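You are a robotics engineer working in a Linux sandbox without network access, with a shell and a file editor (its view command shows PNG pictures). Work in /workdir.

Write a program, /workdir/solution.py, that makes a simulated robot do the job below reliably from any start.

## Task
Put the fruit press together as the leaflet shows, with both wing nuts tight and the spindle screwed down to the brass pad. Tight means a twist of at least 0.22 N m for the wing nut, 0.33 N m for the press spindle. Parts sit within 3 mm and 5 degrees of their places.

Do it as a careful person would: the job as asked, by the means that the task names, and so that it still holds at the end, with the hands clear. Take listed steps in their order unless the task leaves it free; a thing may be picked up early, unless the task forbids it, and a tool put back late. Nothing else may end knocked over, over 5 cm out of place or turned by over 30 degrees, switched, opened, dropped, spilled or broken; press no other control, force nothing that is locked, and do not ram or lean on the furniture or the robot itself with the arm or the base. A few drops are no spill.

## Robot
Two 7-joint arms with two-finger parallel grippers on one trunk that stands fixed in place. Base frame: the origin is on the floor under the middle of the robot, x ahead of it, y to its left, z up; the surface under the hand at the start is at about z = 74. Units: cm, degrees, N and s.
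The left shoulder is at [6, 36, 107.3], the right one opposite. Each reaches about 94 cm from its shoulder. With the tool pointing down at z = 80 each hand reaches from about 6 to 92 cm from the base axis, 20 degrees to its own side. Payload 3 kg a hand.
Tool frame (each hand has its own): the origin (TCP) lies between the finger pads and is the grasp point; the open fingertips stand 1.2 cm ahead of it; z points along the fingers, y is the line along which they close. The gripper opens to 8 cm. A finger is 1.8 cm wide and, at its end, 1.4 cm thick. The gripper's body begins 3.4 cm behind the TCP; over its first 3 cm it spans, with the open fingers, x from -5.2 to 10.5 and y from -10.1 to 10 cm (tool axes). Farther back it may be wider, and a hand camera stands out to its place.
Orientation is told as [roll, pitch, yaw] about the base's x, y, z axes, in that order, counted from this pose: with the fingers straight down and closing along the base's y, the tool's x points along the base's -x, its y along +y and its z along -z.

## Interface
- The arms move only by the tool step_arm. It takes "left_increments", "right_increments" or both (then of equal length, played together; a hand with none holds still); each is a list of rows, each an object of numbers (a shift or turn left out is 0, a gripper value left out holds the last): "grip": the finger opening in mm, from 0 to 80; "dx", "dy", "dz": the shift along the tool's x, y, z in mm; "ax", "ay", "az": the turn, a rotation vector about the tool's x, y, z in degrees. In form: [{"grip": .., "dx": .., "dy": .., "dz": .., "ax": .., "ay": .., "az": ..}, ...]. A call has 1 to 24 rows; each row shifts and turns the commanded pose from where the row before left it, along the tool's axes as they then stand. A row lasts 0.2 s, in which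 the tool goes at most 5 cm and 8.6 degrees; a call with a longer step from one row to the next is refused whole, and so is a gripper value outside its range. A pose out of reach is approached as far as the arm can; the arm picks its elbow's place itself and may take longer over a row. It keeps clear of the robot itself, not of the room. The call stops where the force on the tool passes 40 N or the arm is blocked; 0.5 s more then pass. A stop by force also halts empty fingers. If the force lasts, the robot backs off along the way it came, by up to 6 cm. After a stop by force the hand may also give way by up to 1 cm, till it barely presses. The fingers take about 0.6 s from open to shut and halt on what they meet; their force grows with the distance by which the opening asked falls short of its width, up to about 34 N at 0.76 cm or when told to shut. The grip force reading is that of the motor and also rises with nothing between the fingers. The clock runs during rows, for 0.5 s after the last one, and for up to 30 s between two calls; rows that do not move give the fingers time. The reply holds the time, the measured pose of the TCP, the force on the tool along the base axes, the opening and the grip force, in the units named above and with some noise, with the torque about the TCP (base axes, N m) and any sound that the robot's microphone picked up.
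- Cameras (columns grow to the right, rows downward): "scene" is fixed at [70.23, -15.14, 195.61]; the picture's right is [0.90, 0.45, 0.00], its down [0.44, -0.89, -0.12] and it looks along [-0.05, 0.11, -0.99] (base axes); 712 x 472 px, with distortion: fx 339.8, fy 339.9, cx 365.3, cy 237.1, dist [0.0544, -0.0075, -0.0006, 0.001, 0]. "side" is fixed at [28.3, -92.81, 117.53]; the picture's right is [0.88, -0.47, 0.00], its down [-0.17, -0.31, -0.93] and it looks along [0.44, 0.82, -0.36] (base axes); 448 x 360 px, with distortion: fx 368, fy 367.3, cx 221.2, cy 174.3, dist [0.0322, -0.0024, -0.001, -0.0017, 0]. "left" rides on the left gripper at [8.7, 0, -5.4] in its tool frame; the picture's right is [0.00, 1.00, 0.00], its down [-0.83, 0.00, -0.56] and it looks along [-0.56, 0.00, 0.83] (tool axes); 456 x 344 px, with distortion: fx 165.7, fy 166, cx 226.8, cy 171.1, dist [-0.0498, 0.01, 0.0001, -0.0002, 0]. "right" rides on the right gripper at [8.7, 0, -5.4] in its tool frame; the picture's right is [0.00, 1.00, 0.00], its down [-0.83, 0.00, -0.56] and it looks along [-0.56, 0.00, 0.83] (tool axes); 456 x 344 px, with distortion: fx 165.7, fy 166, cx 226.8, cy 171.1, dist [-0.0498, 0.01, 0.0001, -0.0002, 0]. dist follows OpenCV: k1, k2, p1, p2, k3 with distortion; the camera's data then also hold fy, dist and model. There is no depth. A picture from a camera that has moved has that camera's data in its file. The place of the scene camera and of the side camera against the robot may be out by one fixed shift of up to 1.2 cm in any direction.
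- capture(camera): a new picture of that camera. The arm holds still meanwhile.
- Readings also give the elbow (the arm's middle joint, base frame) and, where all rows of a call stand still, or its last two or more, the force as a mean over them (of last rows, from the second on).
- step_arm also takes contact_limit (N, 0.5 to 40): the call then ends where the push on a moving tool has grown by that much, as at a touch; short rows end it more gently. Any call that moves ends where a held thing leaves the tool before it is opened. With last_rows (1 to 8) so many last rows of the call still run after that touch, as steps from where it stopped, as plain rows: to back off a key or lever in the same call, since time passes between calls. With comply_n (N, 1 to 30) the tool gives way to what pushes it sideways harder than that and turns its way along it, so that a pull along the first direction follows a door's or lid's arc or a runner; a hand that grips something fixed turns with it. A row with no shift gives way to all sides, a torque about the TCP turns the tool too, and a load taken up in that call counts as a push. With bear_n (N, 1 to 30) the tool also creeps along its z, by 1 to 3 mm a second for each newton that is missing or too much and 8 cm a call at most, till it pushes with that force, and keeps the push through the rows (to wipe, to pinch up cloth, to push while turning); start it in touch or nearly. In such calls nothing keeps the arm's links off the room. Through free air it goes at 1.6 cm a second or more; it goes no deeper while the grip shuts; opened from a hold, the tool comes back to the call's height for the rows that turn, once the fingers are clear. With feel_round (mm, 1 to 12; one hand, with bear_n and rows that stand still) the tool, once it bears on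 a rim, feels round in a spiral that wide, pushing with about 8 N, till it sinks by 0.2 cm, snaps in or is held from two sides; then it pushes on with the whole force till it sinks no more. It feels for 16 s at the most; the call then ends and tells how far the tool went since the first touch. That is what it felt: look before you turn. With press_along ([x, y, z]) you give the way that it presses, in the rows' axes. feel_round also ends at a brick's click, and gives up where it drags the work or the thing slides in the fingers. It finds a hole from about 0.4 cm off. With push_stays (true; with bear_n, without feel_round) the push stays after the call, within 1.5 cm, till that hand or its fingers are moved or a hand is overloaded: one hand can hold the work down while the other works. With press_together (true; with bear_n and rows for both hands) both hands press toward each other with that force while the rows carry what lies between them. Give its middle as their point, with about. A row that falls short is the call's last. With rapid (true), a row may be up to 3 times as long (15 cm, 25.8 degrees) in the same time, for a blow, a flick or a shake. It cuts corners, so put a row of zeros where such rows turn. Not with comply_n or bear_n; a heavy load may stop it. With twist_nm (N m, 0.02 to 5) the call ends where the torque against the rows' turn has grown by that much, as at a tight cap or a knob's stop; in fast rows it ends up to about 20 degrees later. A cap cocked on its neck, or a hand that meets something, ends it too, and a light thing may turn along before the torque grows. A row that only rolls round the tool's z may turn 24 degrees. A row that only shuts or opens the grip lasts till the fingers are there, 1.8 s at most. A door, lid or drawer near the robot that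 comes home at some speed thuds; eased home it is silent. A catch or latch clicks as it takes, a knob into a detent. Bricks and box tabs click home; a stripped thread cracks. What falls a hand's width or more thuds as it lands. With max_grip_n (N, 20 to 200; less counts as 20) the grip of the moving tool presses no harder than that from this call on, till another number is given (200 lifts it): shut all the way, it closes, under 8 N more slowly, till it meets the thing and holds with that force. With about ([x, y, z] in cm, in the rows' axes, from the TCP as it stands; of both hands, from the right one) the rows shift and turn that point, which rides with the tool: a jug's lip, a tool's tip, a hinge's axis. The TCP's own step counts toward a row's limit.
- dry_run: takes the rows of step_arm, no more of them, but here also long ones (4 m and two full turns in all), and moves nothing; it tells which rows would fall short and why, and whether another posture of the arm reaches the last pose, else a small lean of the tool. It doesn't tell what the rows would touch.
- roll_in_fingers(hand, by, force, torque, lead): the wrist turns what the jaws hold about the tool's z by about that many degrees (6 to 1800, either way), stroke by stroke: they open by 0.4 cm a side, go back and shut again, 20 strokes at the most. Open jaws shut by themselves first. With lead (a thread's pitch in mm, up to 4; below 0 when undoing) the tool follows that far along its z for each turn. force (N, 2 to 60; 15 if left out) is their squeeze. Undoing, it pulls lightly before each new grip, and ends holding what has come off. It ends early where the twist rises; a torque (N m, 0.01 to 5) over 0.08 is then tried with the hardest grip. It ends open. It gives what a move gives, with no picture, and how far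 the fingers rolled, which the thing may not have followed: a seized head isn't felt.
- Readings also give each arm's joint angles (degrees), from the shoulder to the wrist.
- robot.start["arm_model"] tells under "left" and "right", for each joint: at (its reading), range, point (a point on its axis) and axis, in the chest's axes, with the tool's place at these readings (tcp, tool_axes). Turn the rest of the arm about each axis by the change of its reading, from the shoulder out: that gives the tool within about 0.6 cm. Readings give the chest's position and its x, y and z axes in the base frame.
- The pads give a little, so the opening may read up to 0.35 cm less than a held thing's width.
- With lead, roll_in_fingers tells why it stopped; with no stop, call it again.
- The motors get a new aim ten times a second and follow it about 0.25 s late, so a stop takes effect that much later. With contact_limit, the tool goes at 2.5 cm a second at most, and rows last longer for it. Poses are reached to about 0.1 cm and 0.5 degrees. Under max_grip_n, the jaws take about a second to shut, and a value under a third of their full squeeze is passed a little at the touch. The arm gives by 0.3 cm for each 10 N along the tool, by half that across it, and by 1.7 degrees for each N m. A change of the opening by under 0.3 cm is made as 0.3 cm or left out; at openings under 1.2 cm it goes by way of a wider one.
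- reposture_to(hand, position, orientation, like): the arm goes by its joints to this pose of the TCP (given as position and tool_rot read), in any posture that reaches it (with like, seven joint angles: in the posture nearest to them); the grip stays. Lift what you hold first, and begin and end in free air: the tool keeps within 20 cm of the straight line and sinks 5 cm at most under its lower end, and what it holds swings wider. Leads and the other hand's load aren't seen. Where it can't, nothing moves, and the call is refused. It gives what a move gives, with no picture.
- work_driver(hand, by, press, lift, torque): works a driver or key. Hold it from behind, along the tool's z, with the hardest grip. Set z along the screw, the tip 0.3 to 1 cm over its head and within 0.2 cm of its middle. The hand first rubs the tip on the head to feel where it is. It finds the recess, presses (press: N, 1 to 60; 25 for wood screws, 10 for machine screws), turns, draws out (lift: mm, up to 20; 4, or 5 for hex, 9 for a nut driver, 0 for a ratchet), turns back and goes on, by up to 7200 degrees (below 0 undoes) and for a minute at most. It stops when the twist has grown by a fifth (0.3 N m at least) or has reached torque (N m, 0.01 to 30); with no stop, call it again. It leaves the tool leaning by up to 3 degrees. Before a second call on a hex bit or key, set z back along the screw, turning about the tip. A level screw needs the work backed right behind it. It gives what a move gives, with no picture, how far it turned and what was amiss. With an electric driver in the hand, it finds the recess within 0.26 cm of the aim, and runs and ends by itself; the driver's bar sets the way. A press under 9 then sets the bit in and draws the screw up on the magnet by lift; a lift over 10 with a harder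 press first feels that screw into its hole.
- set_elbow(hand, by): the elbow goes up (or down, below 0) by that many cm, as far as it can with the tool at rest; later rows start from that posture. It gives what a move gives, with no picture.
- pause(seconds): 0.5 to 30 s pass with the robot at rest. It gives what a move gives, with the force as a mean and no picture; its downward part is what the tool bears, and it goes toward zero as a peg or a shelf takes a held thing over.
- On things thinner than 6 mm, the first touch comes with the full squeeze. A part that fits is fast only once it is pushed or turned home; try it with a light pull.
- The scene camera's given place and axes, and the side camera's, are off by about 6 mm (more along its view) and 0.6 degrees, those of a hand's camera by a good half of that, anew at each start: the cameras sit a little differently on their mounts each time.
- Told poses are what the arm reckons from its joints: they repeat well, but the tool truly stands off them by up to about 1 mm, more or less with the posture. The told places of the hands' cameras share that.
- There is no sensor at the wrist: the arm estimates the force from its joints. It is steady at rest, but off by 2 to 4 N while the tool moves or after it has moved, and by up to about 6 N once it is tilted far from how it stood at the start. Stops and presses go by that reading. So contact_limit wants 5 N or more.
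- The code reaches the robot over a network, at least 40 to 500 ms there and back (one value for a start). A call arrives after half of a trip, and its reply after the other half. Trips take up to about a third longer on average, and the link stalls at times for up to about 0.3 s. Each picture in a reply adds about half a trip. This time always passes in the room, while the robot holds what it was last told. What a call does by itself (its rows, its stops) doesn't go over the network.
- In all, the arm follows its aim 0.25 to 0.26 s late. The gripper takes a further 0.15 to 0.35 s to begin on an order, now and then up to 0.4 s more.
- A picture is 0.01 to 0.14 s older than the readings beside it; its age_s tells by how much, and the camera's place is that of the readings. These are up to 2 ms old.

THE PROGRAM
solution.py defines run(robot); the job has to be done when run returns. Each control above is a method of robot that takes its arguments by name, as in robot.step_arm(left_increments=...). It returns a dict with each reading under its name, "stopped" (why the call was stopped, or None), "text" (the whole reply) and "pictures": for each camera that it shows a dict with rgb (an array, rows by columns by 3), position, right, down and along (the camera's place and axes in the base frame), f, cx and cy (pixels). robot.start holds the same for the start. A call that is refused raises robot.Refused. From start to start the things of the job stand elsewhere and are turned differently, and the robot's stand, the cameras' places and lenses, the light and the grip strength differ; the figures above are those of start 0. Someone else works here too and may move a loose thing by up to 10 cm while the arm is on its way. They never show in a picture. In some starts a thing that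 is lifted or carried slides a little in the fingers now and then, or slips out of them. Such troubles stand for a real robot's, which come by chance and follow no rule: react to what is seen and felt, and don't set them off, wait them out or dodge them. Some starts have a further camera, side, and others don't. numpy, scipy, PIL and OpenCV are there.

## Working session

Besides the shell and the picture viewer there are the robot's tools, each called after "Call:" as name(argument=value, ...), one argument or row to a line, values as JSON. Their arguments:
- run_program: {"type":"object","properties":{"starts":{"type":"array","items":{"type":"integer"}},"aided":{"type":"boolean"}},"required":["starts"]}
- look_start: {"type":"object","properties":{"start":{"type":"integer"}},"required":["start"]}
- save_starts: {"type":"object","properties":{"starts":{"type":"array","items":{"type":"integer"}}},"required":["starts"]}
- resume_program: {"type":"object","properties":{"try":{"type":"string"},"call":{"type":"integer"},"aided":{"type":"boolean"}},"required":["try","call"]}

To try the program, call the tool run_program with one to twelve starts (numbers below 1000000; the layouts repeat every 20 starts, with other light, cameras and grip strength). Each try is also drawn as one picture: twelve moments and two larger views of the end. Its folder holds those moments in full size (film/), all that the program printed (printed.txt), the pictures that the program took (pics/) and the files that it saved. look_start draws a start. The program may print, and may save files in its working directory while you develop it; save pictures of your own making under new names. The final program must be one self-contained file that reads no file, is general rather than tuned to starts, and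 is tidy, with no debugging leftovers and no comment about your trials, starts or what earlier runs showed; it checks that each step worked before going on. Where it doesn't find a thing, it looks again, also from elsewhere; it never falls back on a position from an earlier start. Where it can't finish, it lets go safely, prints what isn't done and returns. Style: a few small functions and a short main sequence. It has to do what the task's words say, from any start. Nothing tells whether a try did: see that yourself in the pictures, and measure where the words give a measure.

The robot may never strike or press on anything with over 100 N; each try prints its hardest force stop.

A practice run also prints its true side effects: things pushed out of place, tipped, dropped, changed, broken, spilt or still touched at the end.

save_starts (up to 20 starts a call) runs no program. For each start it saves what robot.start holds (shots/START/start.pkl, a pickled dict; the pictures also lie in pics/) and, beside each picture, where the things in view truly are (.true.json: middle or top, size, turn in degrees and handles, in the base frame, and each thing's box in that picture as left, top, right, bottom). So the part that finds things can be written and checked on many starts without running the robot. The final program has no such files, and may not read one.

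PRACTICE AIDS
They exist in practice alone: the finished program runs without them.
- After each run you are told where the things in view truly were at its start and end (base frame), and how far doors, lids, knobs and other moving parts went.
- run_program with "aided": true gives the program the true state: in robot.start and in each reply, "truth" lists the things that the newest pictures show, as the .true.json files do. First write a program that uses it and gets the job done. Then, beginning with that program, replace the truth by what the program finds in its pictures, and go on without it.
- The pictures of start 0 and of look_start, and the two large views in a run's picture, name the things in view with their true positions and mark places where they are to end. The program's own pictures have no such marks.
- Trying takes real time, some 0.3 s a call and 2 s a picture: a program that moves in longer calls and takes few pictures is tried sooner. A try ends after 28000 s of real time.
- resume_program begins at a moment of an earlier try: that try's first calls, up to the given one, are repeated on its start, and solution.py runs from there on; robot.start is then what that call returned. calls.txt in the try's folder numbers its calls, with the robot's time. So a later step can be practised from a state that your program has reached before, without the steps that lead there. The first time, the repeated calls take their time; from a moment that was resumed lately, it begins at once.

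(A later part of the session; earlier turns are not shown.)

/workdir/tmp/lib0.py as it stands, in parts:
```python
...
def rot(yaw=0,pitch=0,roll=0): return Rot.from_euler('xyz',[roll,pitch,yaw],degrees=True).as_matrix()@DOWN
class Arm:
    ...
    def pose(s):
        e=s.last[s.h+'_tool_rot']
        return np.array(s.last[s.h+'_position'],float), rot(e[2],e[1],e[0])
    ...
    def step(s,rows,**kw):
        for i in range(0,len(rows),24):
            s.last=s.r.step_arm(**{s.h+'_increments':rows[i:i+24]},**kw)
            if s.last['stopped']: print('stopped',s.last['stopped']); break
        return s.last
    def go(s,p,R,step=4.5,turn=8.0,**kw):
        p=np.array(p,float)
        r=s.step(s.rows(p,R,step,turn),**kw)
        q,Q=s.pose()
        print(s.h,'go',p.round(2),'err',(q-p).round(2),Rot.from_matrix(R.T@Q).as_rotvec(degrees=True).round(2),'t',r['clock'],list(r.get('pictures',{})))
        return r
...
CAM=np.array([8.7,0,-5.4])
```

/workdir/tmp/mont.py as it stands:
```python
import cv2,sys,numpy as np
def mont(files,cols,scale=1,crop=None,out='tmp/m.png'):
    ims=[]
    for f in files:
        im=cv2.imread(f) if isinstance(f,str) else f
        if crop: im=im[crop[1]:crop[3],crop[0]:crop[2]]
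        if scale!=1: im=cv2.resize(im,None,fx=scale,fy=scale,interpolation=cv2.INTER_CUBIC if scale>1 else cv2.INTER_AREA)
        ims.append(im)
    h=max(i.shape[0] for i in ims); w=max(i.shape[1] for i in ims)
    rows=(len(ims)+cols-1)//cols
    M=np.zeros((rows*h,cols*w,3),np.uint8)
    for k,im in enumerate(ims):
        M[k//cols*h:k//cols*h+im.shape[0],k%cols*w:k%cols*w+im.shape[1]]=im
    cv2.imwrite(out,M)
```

```bash
cd /workdir; cat tmp/lib0.py > solution.py; cat >> solution.py <<'E'
AL=np.array([-0.5618,0,0.8273])
def look(A,t,dist,yaw,pitch,name,minz):
    Q=rot(yaw,pitch)
    c=np.array(t,float)-Q@AL*dist
    p=c-Q@CAM
    p[2]=max(p[2],minz)
    A.go(p,Q)
    A.step([{}])
    pic=A.pic(); pic=dict(pic); pic['pose']=A.pose(); pic['name']=name; pic['hand']=A.h; pic['last']={k:v for k,v in A.last.items() if k!='pictures'}
    S.append(pic)
S=[]
def run(robot):
    L=Arm(robot,'left');R=Arm(robot,'right')
    R.go([45,-35,105],rot())
    ring=[60.3,31.1,76]
    L.go([60,31,100],rot())
    for yaw,pitch,d in((0,30,19),(0,0,15),(-60,0,15),(-120,0,15),(60,0,15),(0,-20,14)):
        look(L,ring,d,yaw,pitch,'ring',79)
    L.go([55,31,98],rot())
    for yaw,pitch,d in((0,25,22),(0,0,16),(-60,0,16),(60,0,16),(90,0,16)):
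        look(L,[35.4,35.6,82],d,yaw,pitch,'rack',88)
    L.go([50,20,105],rot())
    for yaw,pitch,d in((0,25,25),(0,-15,22),(-60,0,22),(-90,0,22)):
        look(L,[54.5,3.4,86],d,yaw,pitch,'pan',96)
    L.go([45,40,105],rot())
    for yaw,pitch,d in((0,25,25),(0,-15,22),(60,0,22),(90,0,22)):
        look(R,[54.5,3.4,86],d,yaw,pitch,'pan',96)
    look(R,[54,-5.7,90],12,0,-20,'rod',94)
    R.go([55,-20,105],rot())
    for yaw,pitch,d in((0,30,19),(0,0,15),(-40,0,15)):
        look(R,[60.9,-18.1,75.5],d,yaw,pitch,'hoop',80)
    R.go([55,-30,98],rot())
    for yaw,pitch,d in((0,30,16),(0,0,16),(-60,0,16),(0,-30,20)):
        look(R,[56.1,-42.7,82],d,yaw,pitch,'ram',88)
    R.go([48,-30,92],rot())
    for yaw,pitch,d in((0,30,16),(0,0,13),(-60,0,13),(0,-25,13)):
        look(R,[45,-23.4,75.5],d,yaw,pitch,'bar',78)
    R.go([44,-40,90],rot())
    for yaw,pitch,d in((0,30,16),(0,0,13),(-60,0,13),(-120,0,13),(60,0,13)):
        look(R,[41,-44,75.5],d,yaw,pitch,'spindle',80.5)
    R.go([38,-20,90],rot())
    for yaw,pitch,d in((0,30,13),(0,0,9),(-60,0,9),(60,0,9),(0,-25,9)):
        look(R,[34.7,-19.5,75],d,yaw,pitch,'nut',77.5)
    R.go([38,-20,95],rot())
    for g in (60,40,20,10,0):
        R.step([dict(grip=g),{},{}]); p=dict(R.pic()); p['name']='grip%d'%g; p['pose']=R.pose(); p['last']={k:v for k,v in R.last.items() if k!='pictures'}; p['hand']='right'; S.append(p)
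    pickle.dump(S,open('S.pkl','wb'))
E
```

```text
(no output)
```

Call:
run_program(
  starts=[16],
)

```text
start 16: the program ran to its end; ended at 154 s after 144 calls; force stops 0; side effects: none; picture: runs/003_start16/film.png
truly, at the start (base frame, cm): press pan middle [54.5, 3.4, 82.9], turned -93.0 degrees; socket ring middle [60.3, 31.1, 75.0], turned -111.0 degrees; oak stave middle [33.5, 47.3, 79.6], turned -95.0 degrees; oak stave middle [33.1, 42.7, 79.6], turned -95.0 degrees; oak stave middle [32.7, 38.2, 79.6], turned -95.0 degrees; oak stave middle [32.2, 33.6, 79.6], turned -95.0 degrees; oak stave middle [31.8, 29.0, 79.6], turned -95.0 degrees; oak stave middle [31.4, 24.4, 79.6], turned -95.0 degrees; oak stave middle [39.5, 46.8, 79.6], turned -95.0 degrees; oak stave middle [39.1, 42.2, 79.6], turned -95.0 degrees; oak stave middle [38.6, 37.6, 79.6], turned -95.0 degrees; oak stave middle [38.2, 33.0, 79.6], turned -95.0 degrees; oak stave middle [37.8, 28.5, 79.6], turned -95.0 degrees; oak stave middle [37.4, 23.9, 79.6], turned -95.0 degrees; top hoop middle [60.9, -18.1, 74.7], turned -177.0 degrees; beech ram middle [56.1, -42.7, 79.4], turned 171.0 degrees
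truly, at the end (base frame, cm): press pan middle [54.5, 3.4, 82.9], turned -93.0 degrees; socket ring middle [60.3, 31.1, 75.0], turned -111.0 degrees; oak stave middle [33.5, 47.3, 79.6], turned -95.0 degrees; oak stave middle [33.1, 42.7, 79.6], turned -95.0 degrees; oak stave middle [32.7, 38.2, 79.6], turned -95.0 degrees; oak stave middle [32.2, 33.6, 79.6], turned -95.0 degrees; oak stave middle [31.8, 29.0, 79.6], turned -95.0 degrees; oak stave middle [31.4, 24.4, 79.6], turned -95.0 degrees; oak stave middle [39.5, 46.8, 79.6], turned -95.0 degrees; oak stave middle [39.1, 42.2, 79.6], turned -95.0 degrees; oak stave middle [38.6, 37.6, 79.6], turned -95.0 degrees; oak stave middle [38.2, 33.0, 79.6], turned -95.0 degrees; oak stave middle [37.8, 28.5, 79.6], turned -95.0 degrees; oak stave middle [37.4, 23.9, 79.6], turned -95.0 degrees; top hoop middle [60.9, -18.1, 74.7], turned -177.0 degrees; beech ram middle [56.1, -42.7, 79.4], turned 171.0 degrees
04] [ 0.25  0.1  -0.19] t 59.3 []
right go [52.67  0.23 98.8 ] err [-0.02 -0.06  0.01] [-0.1 -0.4 -0.2] t 62.3 []
right go [54.5  -0.26 98.8 ] err [-0.01 -0.   -0.04] [ 0.   0.1 -0.1] t 64.5 []
right go [54.29 -5.7  94.92] err [ 0.02  0.03 -0.  ] [-0.03 -0.   -0.09] t 68.3 []
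right go [ 55. -20. 105.] err [-0.05  0.1   0.12] [-0.1 -0.2  0.1] t 70.5 []
right go [ 64.35 -18.1   85.42] err [-0.01 -0.1   0.02] [0.1  0.1  0.35] t 72.9 []
right go [ 61.17 -18.1   82.51] err [-0.    0.01  0.  ] [-0.3  0.1  0. ] t 76.2 []
right go [ 61.11 -18.28  82.51] err [-0.06 -0.04  0.03] [-0.  -0.2 -0.2] t 78.8 []
right go [ 55. -30.  98.] err [-0.06  0.02 -0.01] [ 0.1 -0.1 -0.1] t 81.2 []
right go [ 59.77 -42.7   88.93] err [-0.08  0.02  0.1 ] [-0.35  0.2  -0.09] t 82.6 []
right go [ 55.81 -42.7   89.84] err [ 0.08  0.06 -0.03] [-0.1 -0.4  0.2] t 84.8 []
right go [ 55.96 -42.45  89.84] err [-0.02 -0.05  0.  ] [-0.   0.1  0.1] t 87.8 []
right go [ 48.33 -42.7   90.38] err [ 0.02  0.07 -0.01] [ 0.3  0.1 -0. ] t 91.2 []
right go [ 48. -30.  92.] err [-0.03 -0.17 -0.04] [-0.2 -0.1  0.2] t 94.7 []
right go [ 48.67 -23.4   82.43] err [0.   0.01 0.11] [ 0.15  0.1  -0.09] t 96.8 []
right go [ 46.4  -23.4   80.85] err [-0.02 -0.02 -0.07] [ 0.  -0.1  0. ] t 99.7 []
right go [ 45.7  -24.61  80.85] err [-0.03 -0.02  0.04] [-0.3  0.1  0.2] t 102.7 []
right go [ 44.   -23.4   80.94] err [0.02 0.04 0.03] [ 0.26  0.3  -0.09] t 105.9 []
right go [ 44. -40.  90.] err [ 0.05  0.06 -0.07] [-0.  -0.3 -0.1] t 110.1 []
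right go [ 44.67 -44.    82.43] err [-0.1  -0.12  0.03] [-0.05  0.2   0.09] t 112.2 []
right go [ 42.4  -44.    80.85] err [0.04 0.02 0.1 ] [0.1 0.  0. ] t 114.4 []
right go [ 41.7  -45.21  80.85] err [-0.07 -0.05 -0.  ] [-0.1  0.   0. ] t 117.4 []
right go [ 40.3  -45.21  80.85] err [-0.05  0.05 -0.01] [-0.1  0.3  0.3] t 120.4 []
right go [ 41.7  -42.79  80.85] err [-1.42 -2.32  0.14] [   1.09   -0.48 -168.5 ] t 122.2 []
right go [ 38. -20.  90.] err [ 0.08 -0.06  0.08] [-0.1  0.   0. ] t 127.0 []
right go [ 38.59 -19.5   78.94] err [-0.06  0.11 -0.03] [-0.2  0.  -0. ] t 128.8 []
right go [ 38.34 -19.5   77.5 ] err [0.08 0.   0.  ] [ 0.2  0.2 -0.1] t 131.1 []
right go [ 36.52 -22.66  77.5 ] err [-0.02 -0.01  0.03] [-0.2  0.2  0.1] t 134.1 []
right go [ 36.52 -16.34  77.5 ] err [-0.01  0.    0.01] [-0.1  0.3 -0.1] t 138.5 []
right go [ 37.14 -19.5   78.39] err [-0.01 -0.06 -0.02] [-0.42 -0.3   0.18] t 141.7 []
right go [ 38. -20.  95.] err [0.12 0.02 0.  ] [0.2 0.  0.2] t 146.2 []
```

```bash
cd /workdir; ls runs/003_start16; python3 -c "
import sys,glob,pickle; sys.path.insert(0,'tmp')
from mont import *
S=pickle.load(open('runs/003_start16/S.pkl','rb'))
print([(i,s['name']) for i,s in enumerate(S)])
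g=lambda L:[S[i]['rgb'][:,:,::-1] for i in L]
mont(g([0,1,2,5]),2,2,(28,20,428,320),'tmp/a.png')
mont(g([6,7,8,10]),2,2,(28,20,428,320),'tmp/b.png')
mont(g([11,12,14,19]),2,2,(28,20,428,320),'tmp/c.png')
"
```

```text
S.pkl
calls.txt
film
film.png
pics
printed.txt
solution.py
[(0, 'ring'), (1, 'ring'), (2, 'ring'), (3, 'ring'), (4, 'ring'), (5, 'ring'), (6, 'rack'), (7, 'rack'), (8, 'rack'), (9, 'rack'), (10, 'rack'), (11, 'pan'), (12, 'pan'), (13, 'pan'), (14, 'pan'), (15, 'pan'), (16, 'pan'), (17, 'pan'), (18, 'pan'), (19, 'rod'), (20, 'hoop'), (21, 'hoop'), (22, 'hoop'), (23, 'ram'), (24, 'ram'), (25, 'ram'), (26, 'ram'), (27, 'bar'), (28, 'bar'), (29, 'bar'), (30, 'bar'), (31, 'spindle'), (32, 'spindle'), (33, 'spindle'), (34, 'spindle'), (35, 'spindle'), (36, 'nut'), (37, 'nut'), (38, 'nut'), (39, 'nut'), (40, 'nut'), (41, 'grip60'), (42, 'grip40'), (43, 'grip20'), (44, 'grip10'), (45, 'grip0')]
```

View /workdir/tmp/a.png

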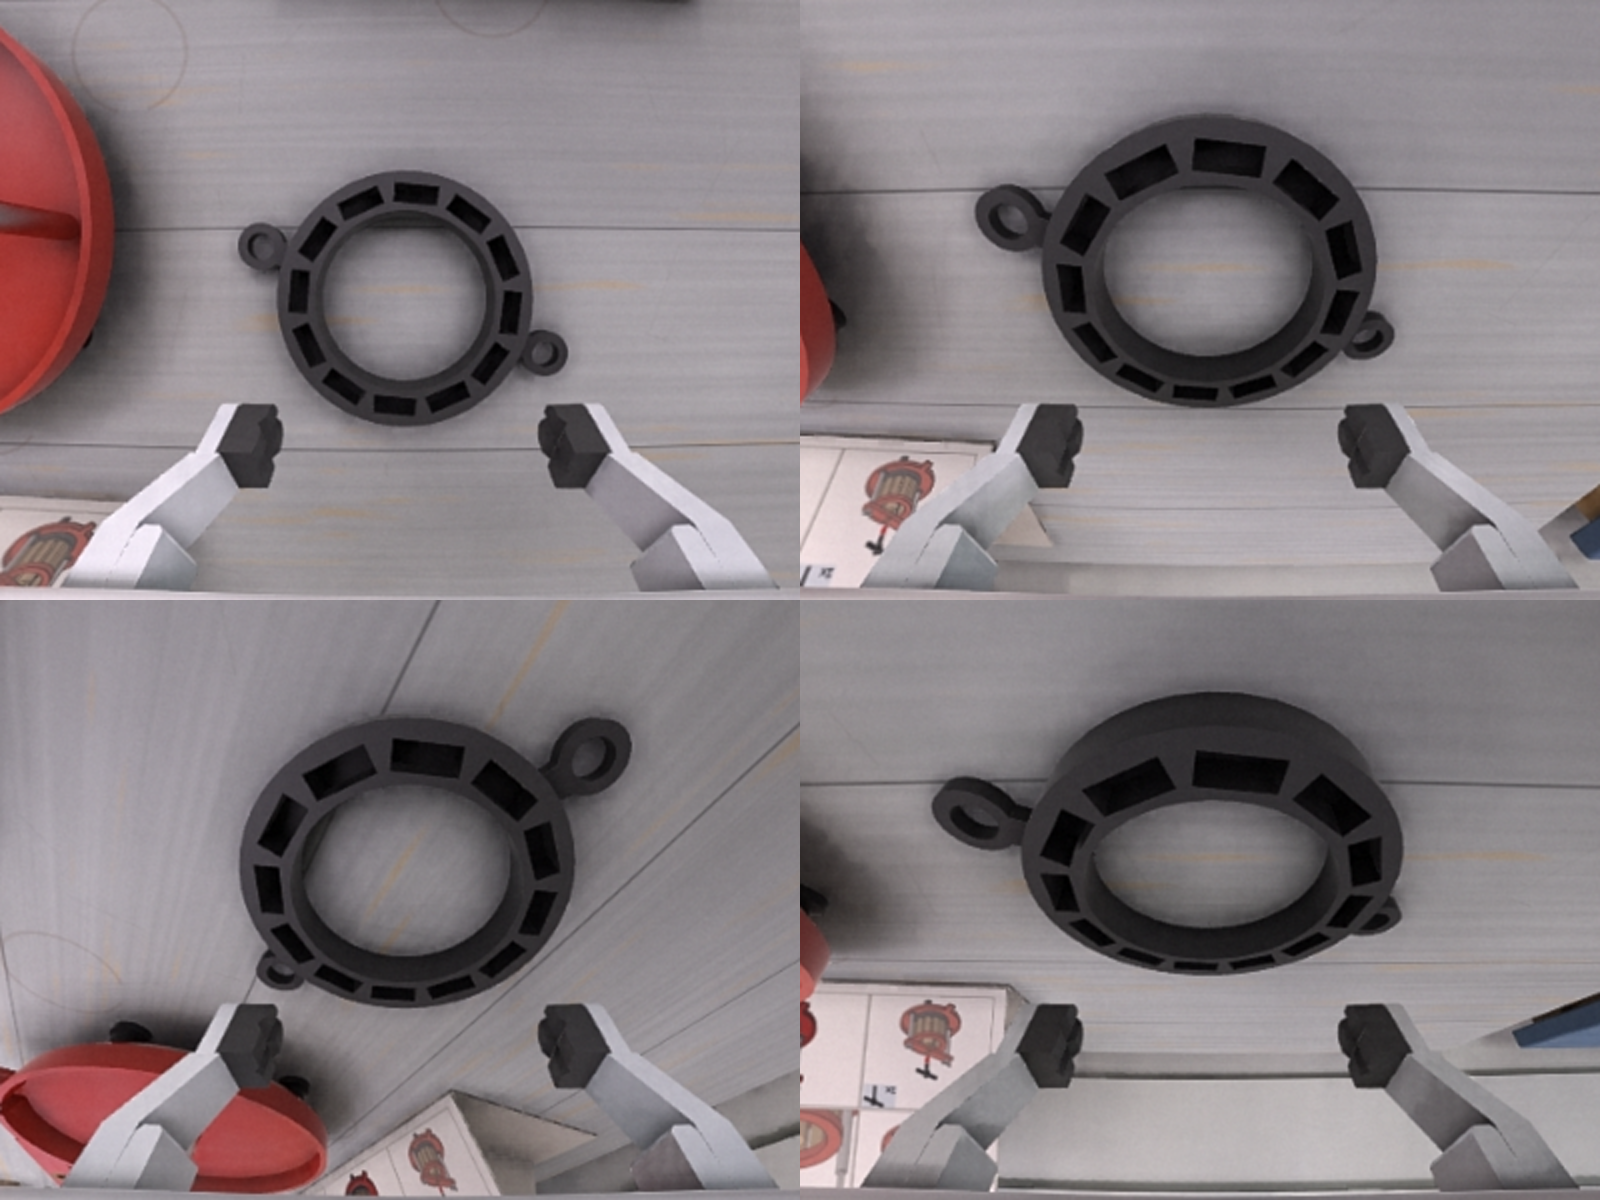

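View /workdir/tmp/b.png

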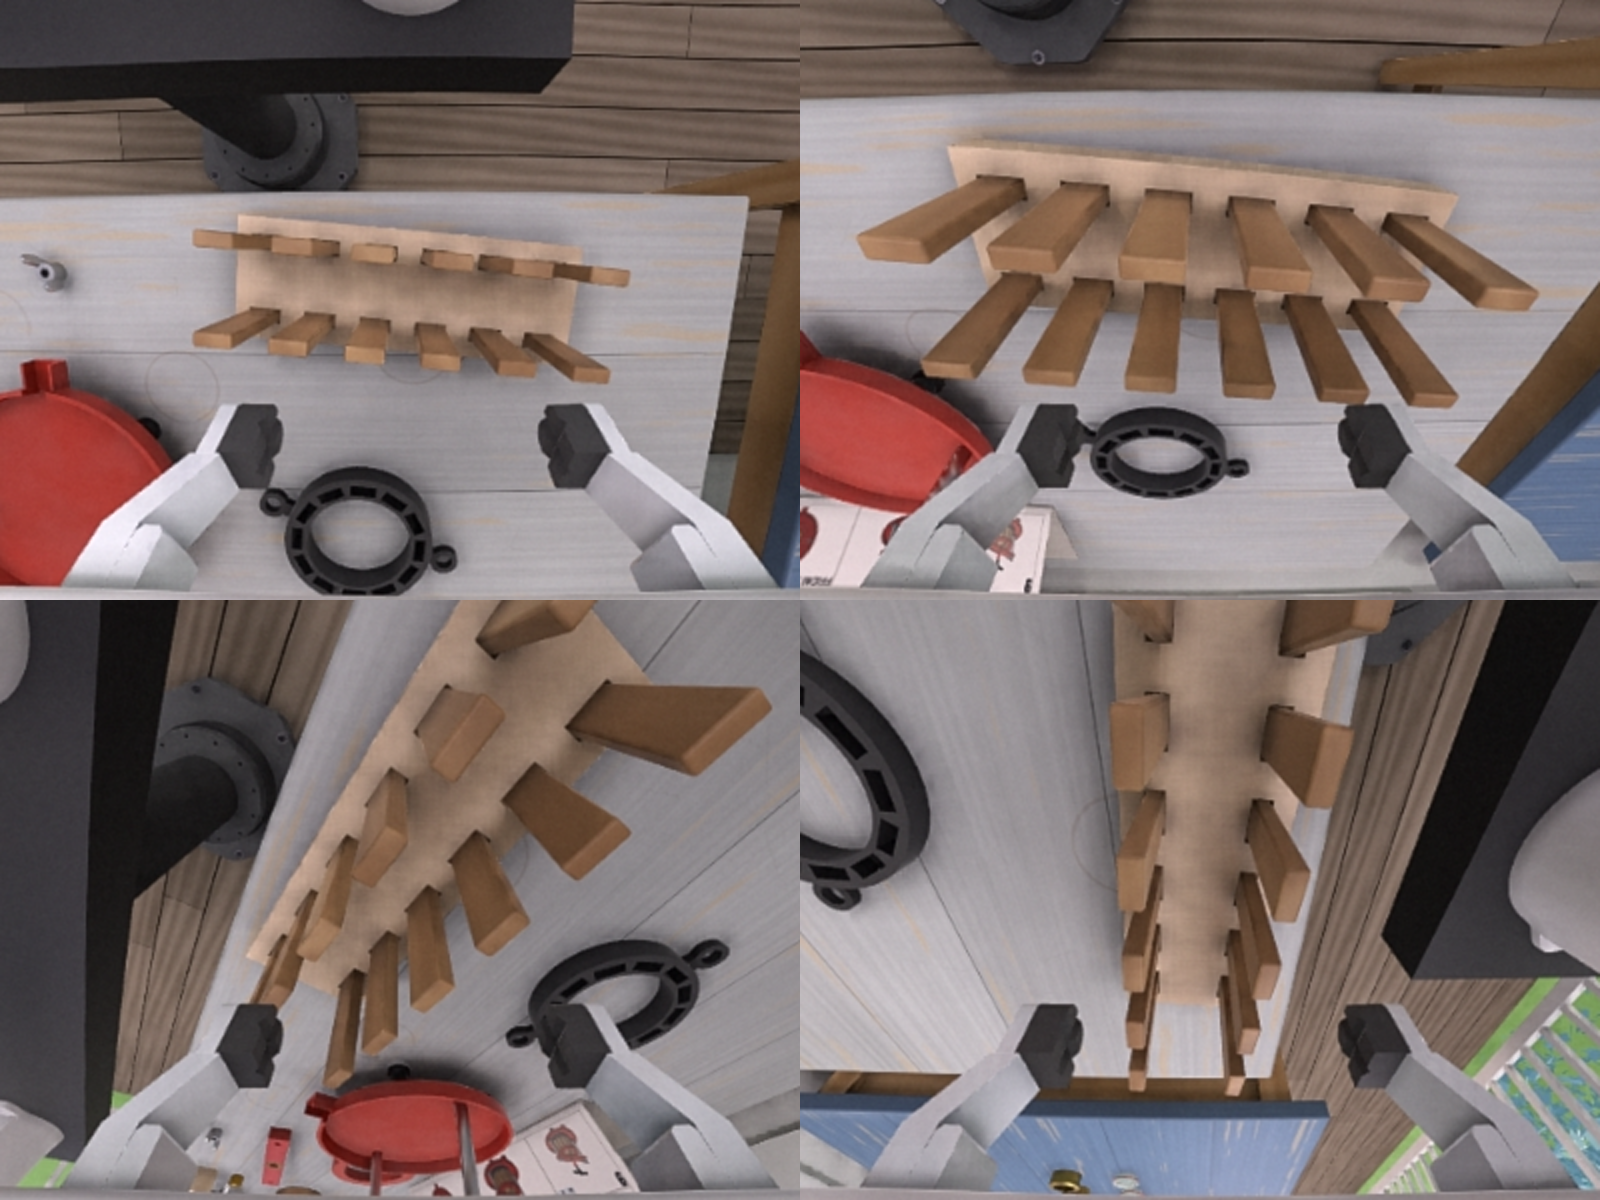

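View /workdir/tmp/c.png

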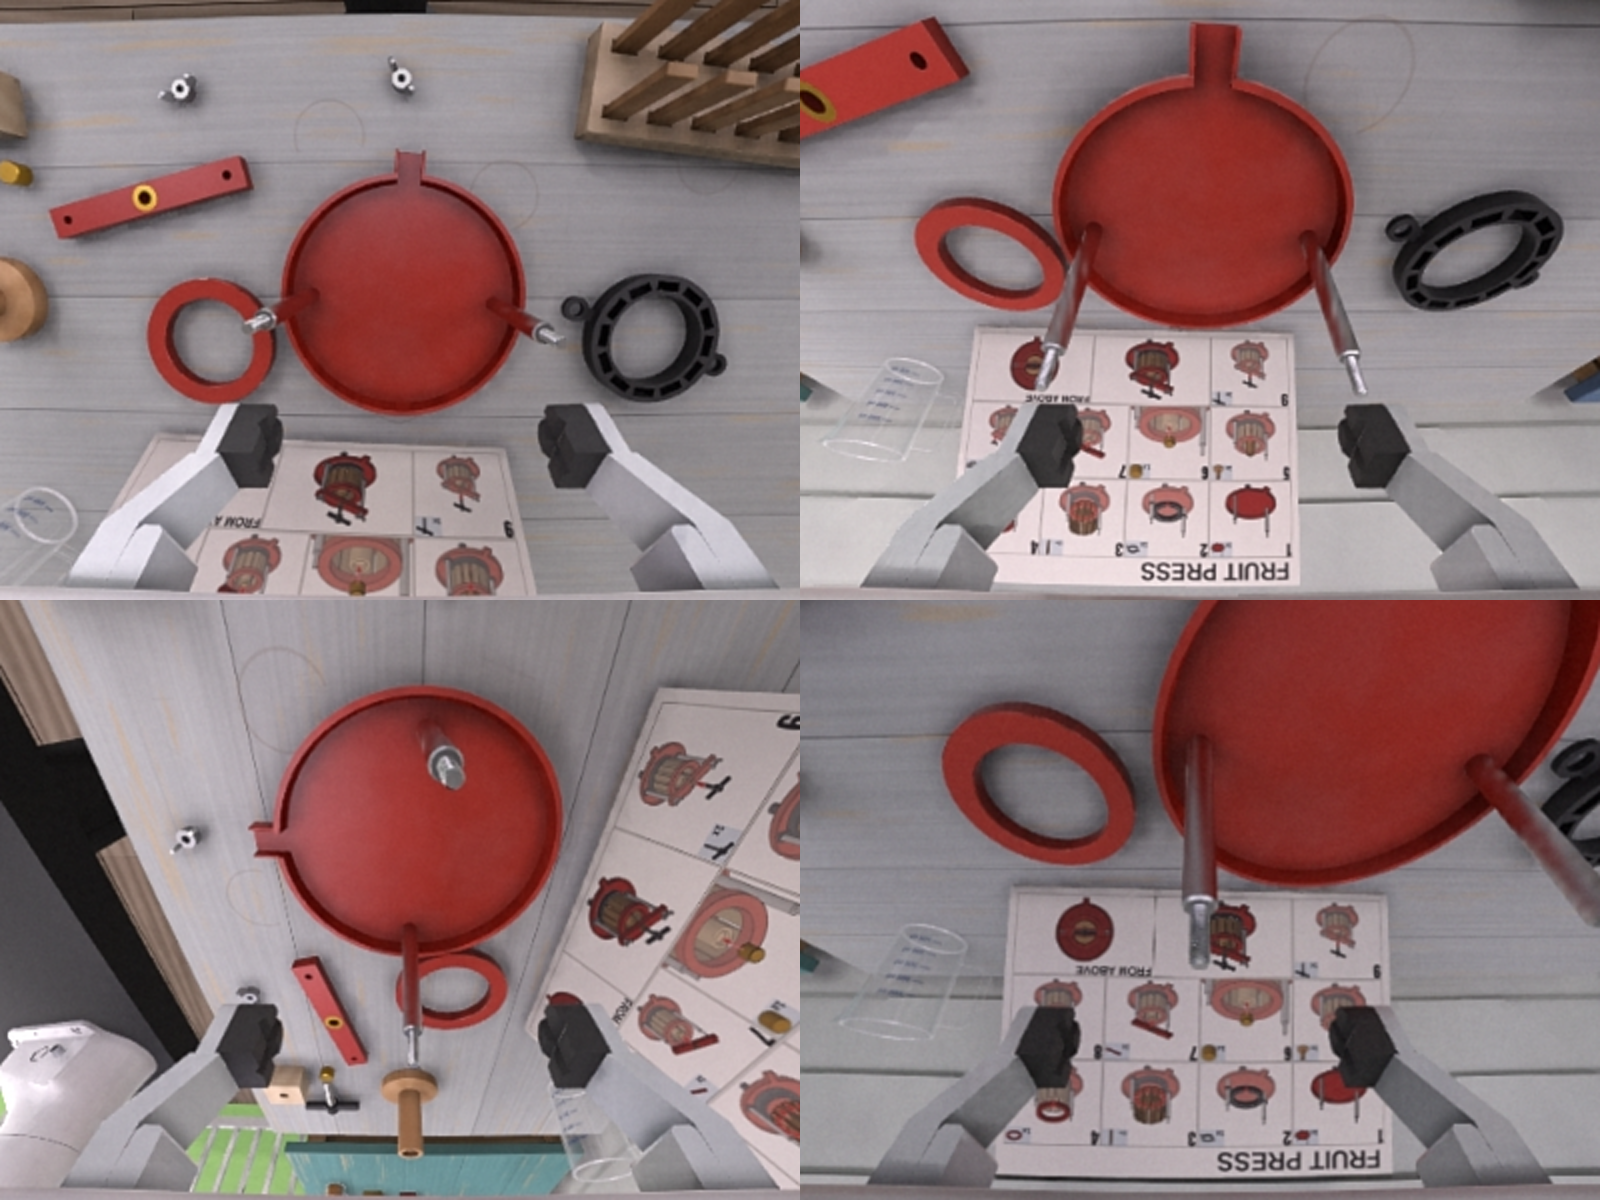

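```bash
cd /workdir; python3 -c "
import sys,glob,pickle; sys.path.insert(0,'tmp')
from mont import *
S=pickle.load(open('runs/003_start16/S.pkl','rb'))
g=lambda L:[S[i]['rgb'][:,:,::-1] for i in L]
mont(g([23,26,28,31,32,34]),2,2.4,(68,60,388,260),'tmp/a.png')
mont(g([36,37,38,39,40]),5,3,(178,120,278,220),'tmp/b.png')
mont(g([41,42,43,44,45]),3,2,(108,190,348,344),'tmp/c.png')
a=cv2.imread('tmp/b.png');b=cv2.imread('tmp/c.png')
mont([a,b[:308],b[308:]],1,1,None,'tmp/b.png')
"
```

```text
(no output)
```

View /workdir/tmp/a.png

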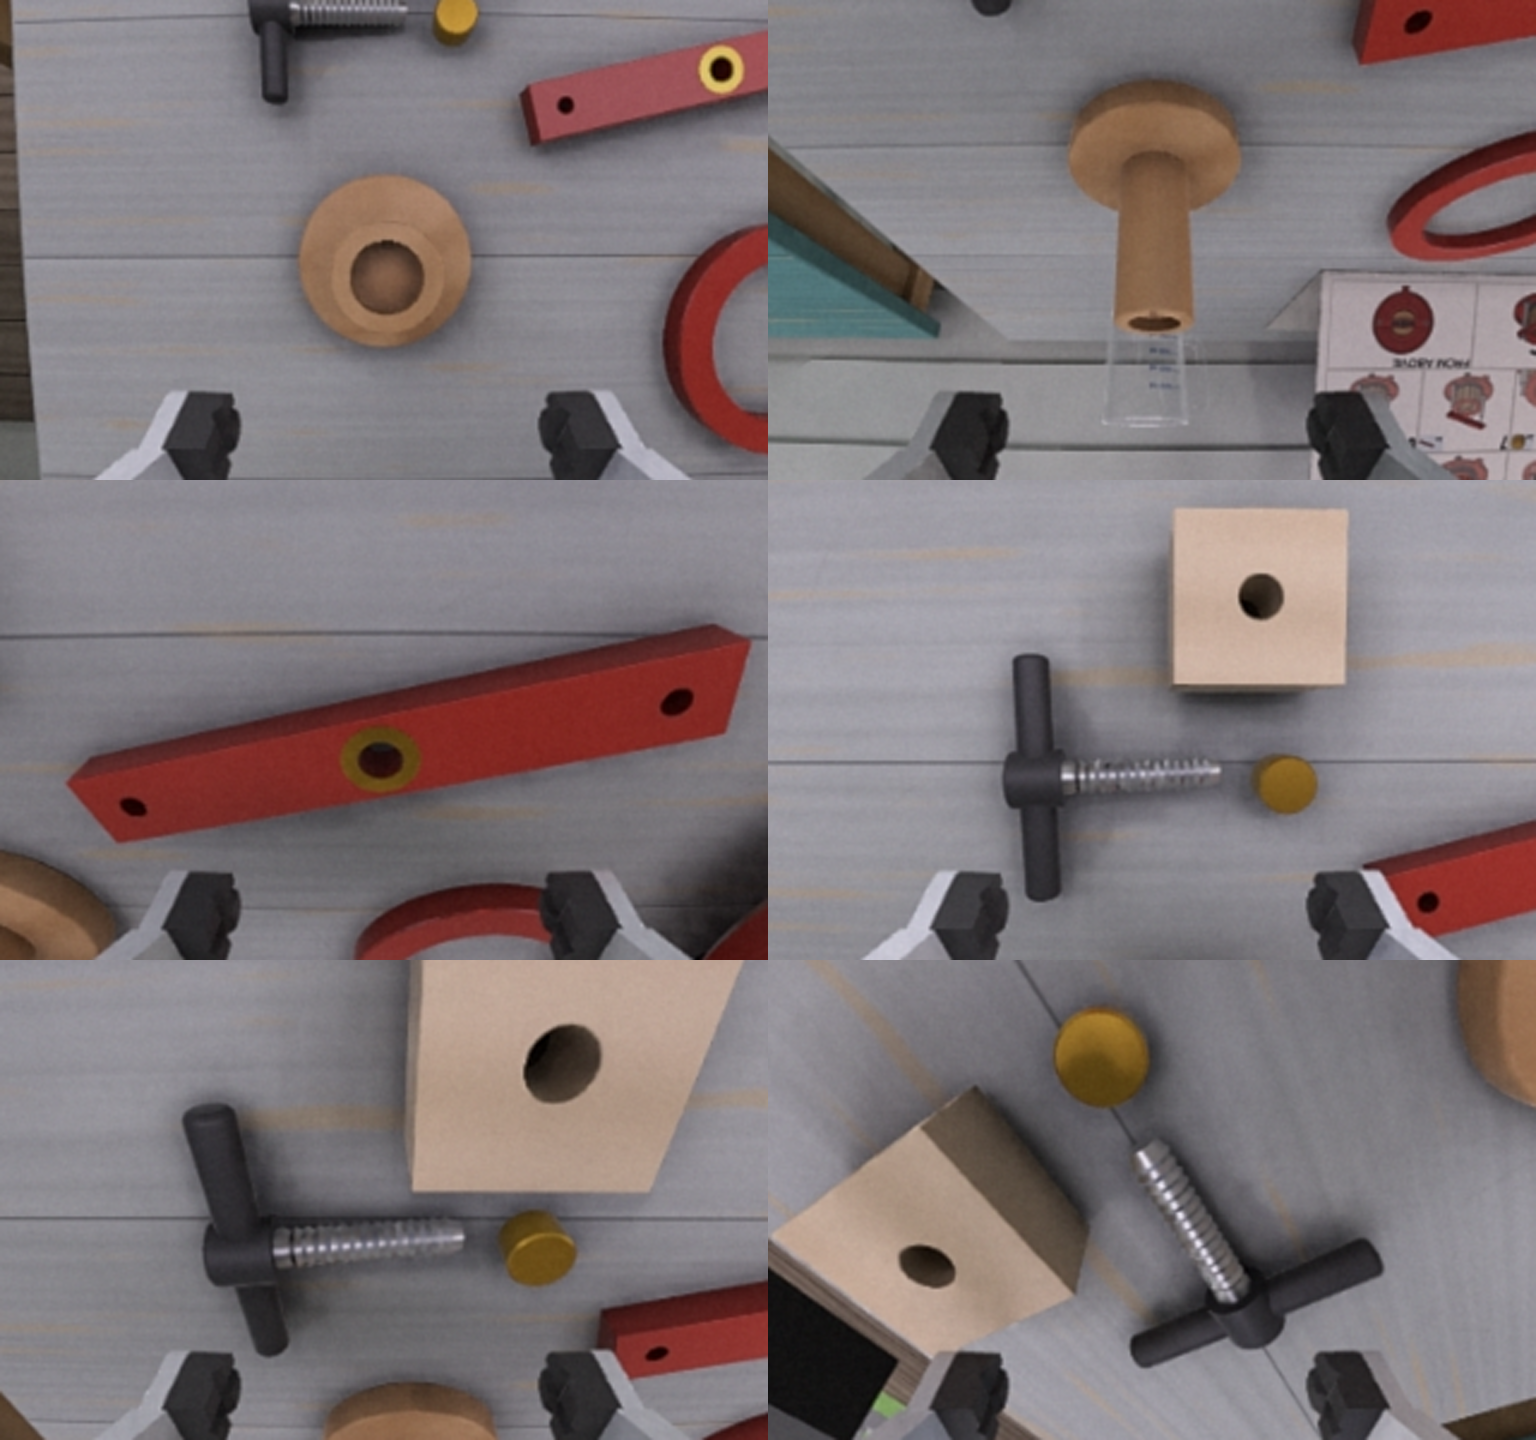

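View /workdir/tmp/b.png

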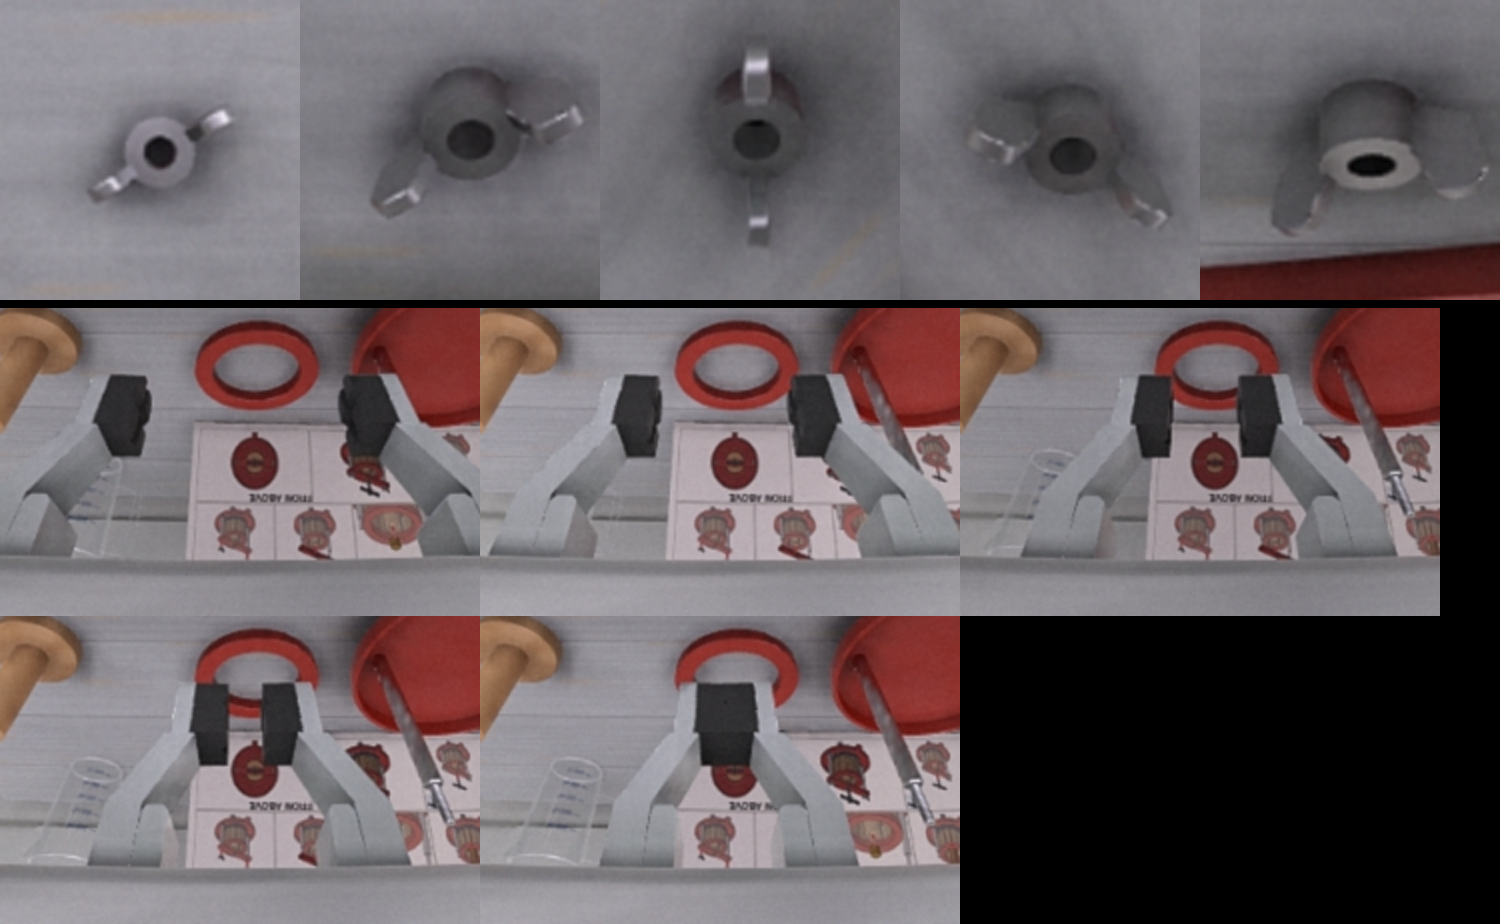

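```bash
cd /workdir; cat > tmp/efit.py <<'E'
import numpy as np, cv2, pickle
from scipy.spatial.transform import Rotation as Rot
from scipy.optimize import least_squares
from scipy.ndimage import map_coordinates
def camof(pic,he):
    C=np.array([pic['right'],pic['down'],pic['along']],float).T
    return np.array(pic['position'],float)+C@he[:3], C@Rot.from_rotvec(he[3:6],degrees=True).as_matrix()
def project(pic,he,P):
    p,C=camof(pic,he); q=(P-p)@C
    x=q[:,0]/q[:,2];y=q[:,1]/q[:,2];r=x*x+y*y;k1,k2,p1,p2,k3=pic['dist']
    g=1+k1*r+k2*r*r
    return np.c_[pic['f']*(x*g+2*p1*x*y+p2*(r+2*x*x))+pic['cx'],pic['fy']*(y*g+p1*(r+2*y*y)+2*p2*x*y)+pic['cy']]
def fixed(pic,he):
    p,C=camof(pic,he); d=dict(pic); d.update(position=p,right=C[:,0],down=C[:,1],along=C[:,2]); return d
def circle(c,r,n=48,a0=0,a1=360):
    a=np.radians(np.linspace(a0,a1,n,endpoint=False)+ (a1-a0)/n/2); u=np.c_[np.cos(a),np.sin(a),0*a]
    return np.array(c)+r*u, np.c_[-u[:,1],u[:,0],0*a]
def seg(a,b,n=5,m=0.15):
    a=np.array(a,float);b=np.array(b,float);t=np.linspace(m,1-m,n)[:,None]
    return a+(b-a)*t, np.tile((b-a)/np.linalg.norm(b-a),(n,1))
def rect(c,w,h,yaw,n=4,m=.2):
    u=np.array([np.cos(np.radians(yaw)),np.sin(np.radians(yaw)),0]);v=np.array([-u[1],u[0],0]);c=np.array(c)
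    k=[c+u*w/2*i+v*h/2*j for i,j in((-1,-1),(1,-1),(1,1),(-1,1))]
    return cat([seg(k[i],k[(i+1)%4],n,m) for i in range(4)])
def silh(c,r,z0,z1,eye,n=8):
    d=np.array(eye[:2])-c[:2];D=np.linalg.norm(d);a=np.arctan2(d[1],d[0]);b=np.arccos(min(r/D,1))
    return cat([seg([c[0]+r*np.cos(a+s*b),c[1]+r*np.sin(a+s*b),z0],[c[0]+r*np.cos(a+s*b),c[1]+r*np.sin(a+s*b),z1],n,.08) for s in(1,-1)])
def cat(L): return np.vstack([l[0] for l in L]),np.vstack([l[1] for l in L])
def handmask(uv):
    u=np.abs(uv[:,0]-227);v=uv[:,1]
    return (v<300)&~((v>215)&(u>55)&(u<115+(v-215)*1.1))&(uv[:,0]>4)&(uv[:,0]<451)&(v>4)
def search(pic,uv,n,r):
    if 'fl' not in pic: pic['fl']=cv2.GaussianBlur(np.sqrt(pic['rgb'].astype(np.float32)+10)*16,(0,0),0.5)
    s=np.arange(-r-1,r+1.01,0.25);t=np.c_[-n[:,1],n[:,0]]
    prof=0
    for o in(-1,0,1):
        X=uv[:,None,:]+s[None,:,None]*n[:,None,:]+o*t[:,None,:]
        prof=prof+np.stack([map_coordinates(pic['fl'][...,k],[X[...,1],X[...,0]],order=1,mode='nearest') for k in range(3)],-1)/3
    g=np.linalg.norm(prof[:,6:]-prof[:,:-6],axis=2);s=s[3:-3]
    pk=(g[:,1:-1]>=g[:,:-2])&(g[:,1:-1]>=g[:,2:])
    sc=np.where(pk,g[:,1:-1]*np.exp(-.5*(s[1:-1]/r)**2),0);i=sc.argmax(1)+1;k=np.arange(len(uv))
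    a,b,c=g[k,i-1],g[k,i],g[k,i+1]
    off=s[i]+.25*.5*(a-c)/np.minimum(a-2*b+c,-1e-6)
    return off,sc.max(1)
def fit(par,free,model,pics,radii=(6,4,3,2,1.5,1.5),prior={},thr=6,verbose=True):
    par=dict(par)
    he=lambda p:np.array([p.get(k,0) for k in('hx','hy','hz','ha','hb','hc')])
    for r in radii:
        obs=[]
        for pic in pics:
            P,T=model(par,camof(pic,he(par))[0])
            uv=project(pic,he(par),P);t=project(pic,he(par),P+.01*T)-uv;t/=np.linalg.norm(t,axis=1)[:,None];n=np.c_[t[:,1],-t[:,0]]
            off,st=search(pic,uv,n,r);ok=handmask(uv)&(st>thr)
            obs.append((ok,(uv+off[:,None]*n)[ok],n[ok],np.minimum(st[ok]/25,1)**.5))
        def res(x):
            p=dict(par);p.update(zip(free,x));out=[]
            for pic,(ok,q,n,w) in zip(pics,obs):
                out.append(((project(pic,he(p),model(p,camof(pic,he(p))[0])[0][ok])-q)*n).sum(1)*w)
            out.append([(p[k]-m)/s*.3 for k,(m,s) in prior.items()])
            return np.concatenate(out)
        sol=least_squares(res,[par.get(k,0) for k in free],loss='cauchy',f_scale=max(r/6,.25),max_nfev=15,x_scale='jac')
        par.update(zip(free,sol.x))
    if verbose:
        sd=np.sqrt(np.diag(np.linalg.pinv(sol.jac.T@sol.jac)))*np.median(abs(sol.fun))*1.5
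        print('n',len(sol.fun),'mad %.3f'%np.median(abs(sol.fun)),' '.join('%s=%.3f(%.3f)'%(k,par[k],s) for k,s in zip(free,sd)))
    return par
def draw(par,model,pic,scale=4,pad=12):
    he=np.array([par.get(k,0) for k in('hx','hy','hz','ha','hb','hc')])
    uv=project(pic,he,model(par,camof(pic,he)[0])[0])
    im=cv2.resize(pic['rgb'][:,:,::-1],None,fx=scale,fy=scale,interpolation=cv2.INTER_CUBIC)
    for u,v in (uv+.5)*scale-.5: cv2.circle(im,(int(round(u)),int(round(v))),1,(0,255,0),-1)
    a=np.clip(uv.min(0)-pad,0,None).astype(int)*scale;b=(uv.max(0)+pad).astype(int)*scale
    return im[a[1]:b[1],a[0]:b[0]]
HE=['hx','hy','hz','ha','hb','hc']
def pol(r,a,z=0): return np.array([r*np.cos(np.radians(a)),r*np.sin(np.radians(a)),z])
E
cat > tmp/m1.py <<'E'
import sys; sys.path.insert(0,'tmp')
from efit import *; from mont import mont
S=pickle.load(open('runs/003_start16/S.pkl','rb'))
def ring(p,eye):
    c=np.array([p['x'],p['y'],p['z']]);L=[]
    for k in range(12):
        a=p['yaw']+15+30*k
        L.append(rect(c+pol(p['rs'],a),p['t'],p['w'],a,3,.25))
    return cat(L)
def ring2(p,eye):
    c=np.array([p['x'],p['y'],p['z']]);L=[ring(p,eye)]
    a=p['az']=p.get('az',0)
    L+= [circle(c,p['ro'],60),circle(c,p['ri'],60)]
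    for s in(0,180):
        e=c+pol(p['re'],p['yaw']+s); e[2]=p['ze']
        L+=[circle(e,p['rh'],20),circle(e,p['reo'],16,p['yaw']+s-120,p['yaw']+s+120)]
    return cat(L)
p=dict(x=60.3,y=31.1,z=76,yaw=-111,rs=6.1,t=1.15,w=2.55,ro=7.25,ri=5.0,re=9.2,ze=75,rh=.8,reo=1.4)
for i in range(6): fit(p,['x','y','z','yaw'],ring,S[i:i+1],radii=(8,6,4,3,2,1.5))
p=fit(p,['x','y','z','yaw']+HE,ring,S[:6],radii=(8,6,4,3,2,1.5),prior={k:(0,.4) for k in HE})
p=fit(p,['x','y','z','yaw','rs','t','w']+HE,ring,S[:6],radii=(2,1.5,1.5))
p=fit(p,['ro','ri','re','ze','rh','reo'],ring2,S[:6],radii=(3,2,1.5,1.5))
mont([draw(p,ring2,S[i],3) for i in(0,2,3,5)],2,1,None,'tmp/a.png')
pickle.dump(p,open('tmp/heL.pkl','wb'))
E
time python3 tmp/m1.py
```

```text
n 144 mad 0.469 x=60.287(0.017) y=31.522(0.018) z=75.905(0.046) yaw=-110.629(0.177)
n 143 mad 0.330 x=60.299(0.013) y=31.480(0.012) z=75.980(0.020) yaw=-111.015(0.165)
n 144 mad 0.334 x=60.604(0.012) y=31.296(0.013) z=76.012(0.018) yaw=-110.946(0.157)
n 144 mad 0.426 x=60.605(0.015) y=30.909(0.016) z=76.018(0.026) yaw=-110.692(0.148)
n 143 mad 0.358 x=59.961(0.013) y=31.303(0.013) z=76.008(0.020) yaw=-111.081(0.151)
n 143 mad 0.292 x=60.282(0.012) y=31.486(0.009) z=76.029(0.013) yaw=-110.862(0.133)
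n 867 mad 0.357 x=60.280(0.006) y=31.106(0.006) z=76.008(0.031) yaw=-110.708(0.227) hx=-0.368(0.038) hy=-0.031(0.044) hz=-0.002(0.029) ha=-0.074(0.112) hb=-0.025(0.138) hc=-0.069(0.191)
n 864 mad 0.106 x=60.277(0.001) y=31.108(0.001) z=76.054(0.006) yaw=-111.343(0.051) rs=5.987(0.012) t=1.022(0.003) w=2.416(0.005) hx=-0.263(0.008) hy=0.010(0.009) hz=0.347(0.029) ha=0.001(0.024) hb=-0.392(0.029) hc=0.306(0.044)
n 1958 mad 0.110 ro=7.217(0.001) ri=5.068(0.001) re=9.173(0.002) ze=74.837(0.003) rh=0.805(0.002) reo=1.382(0.002)
real	0m9.420s
user	0m12.137s
sys	0m0.184s
```

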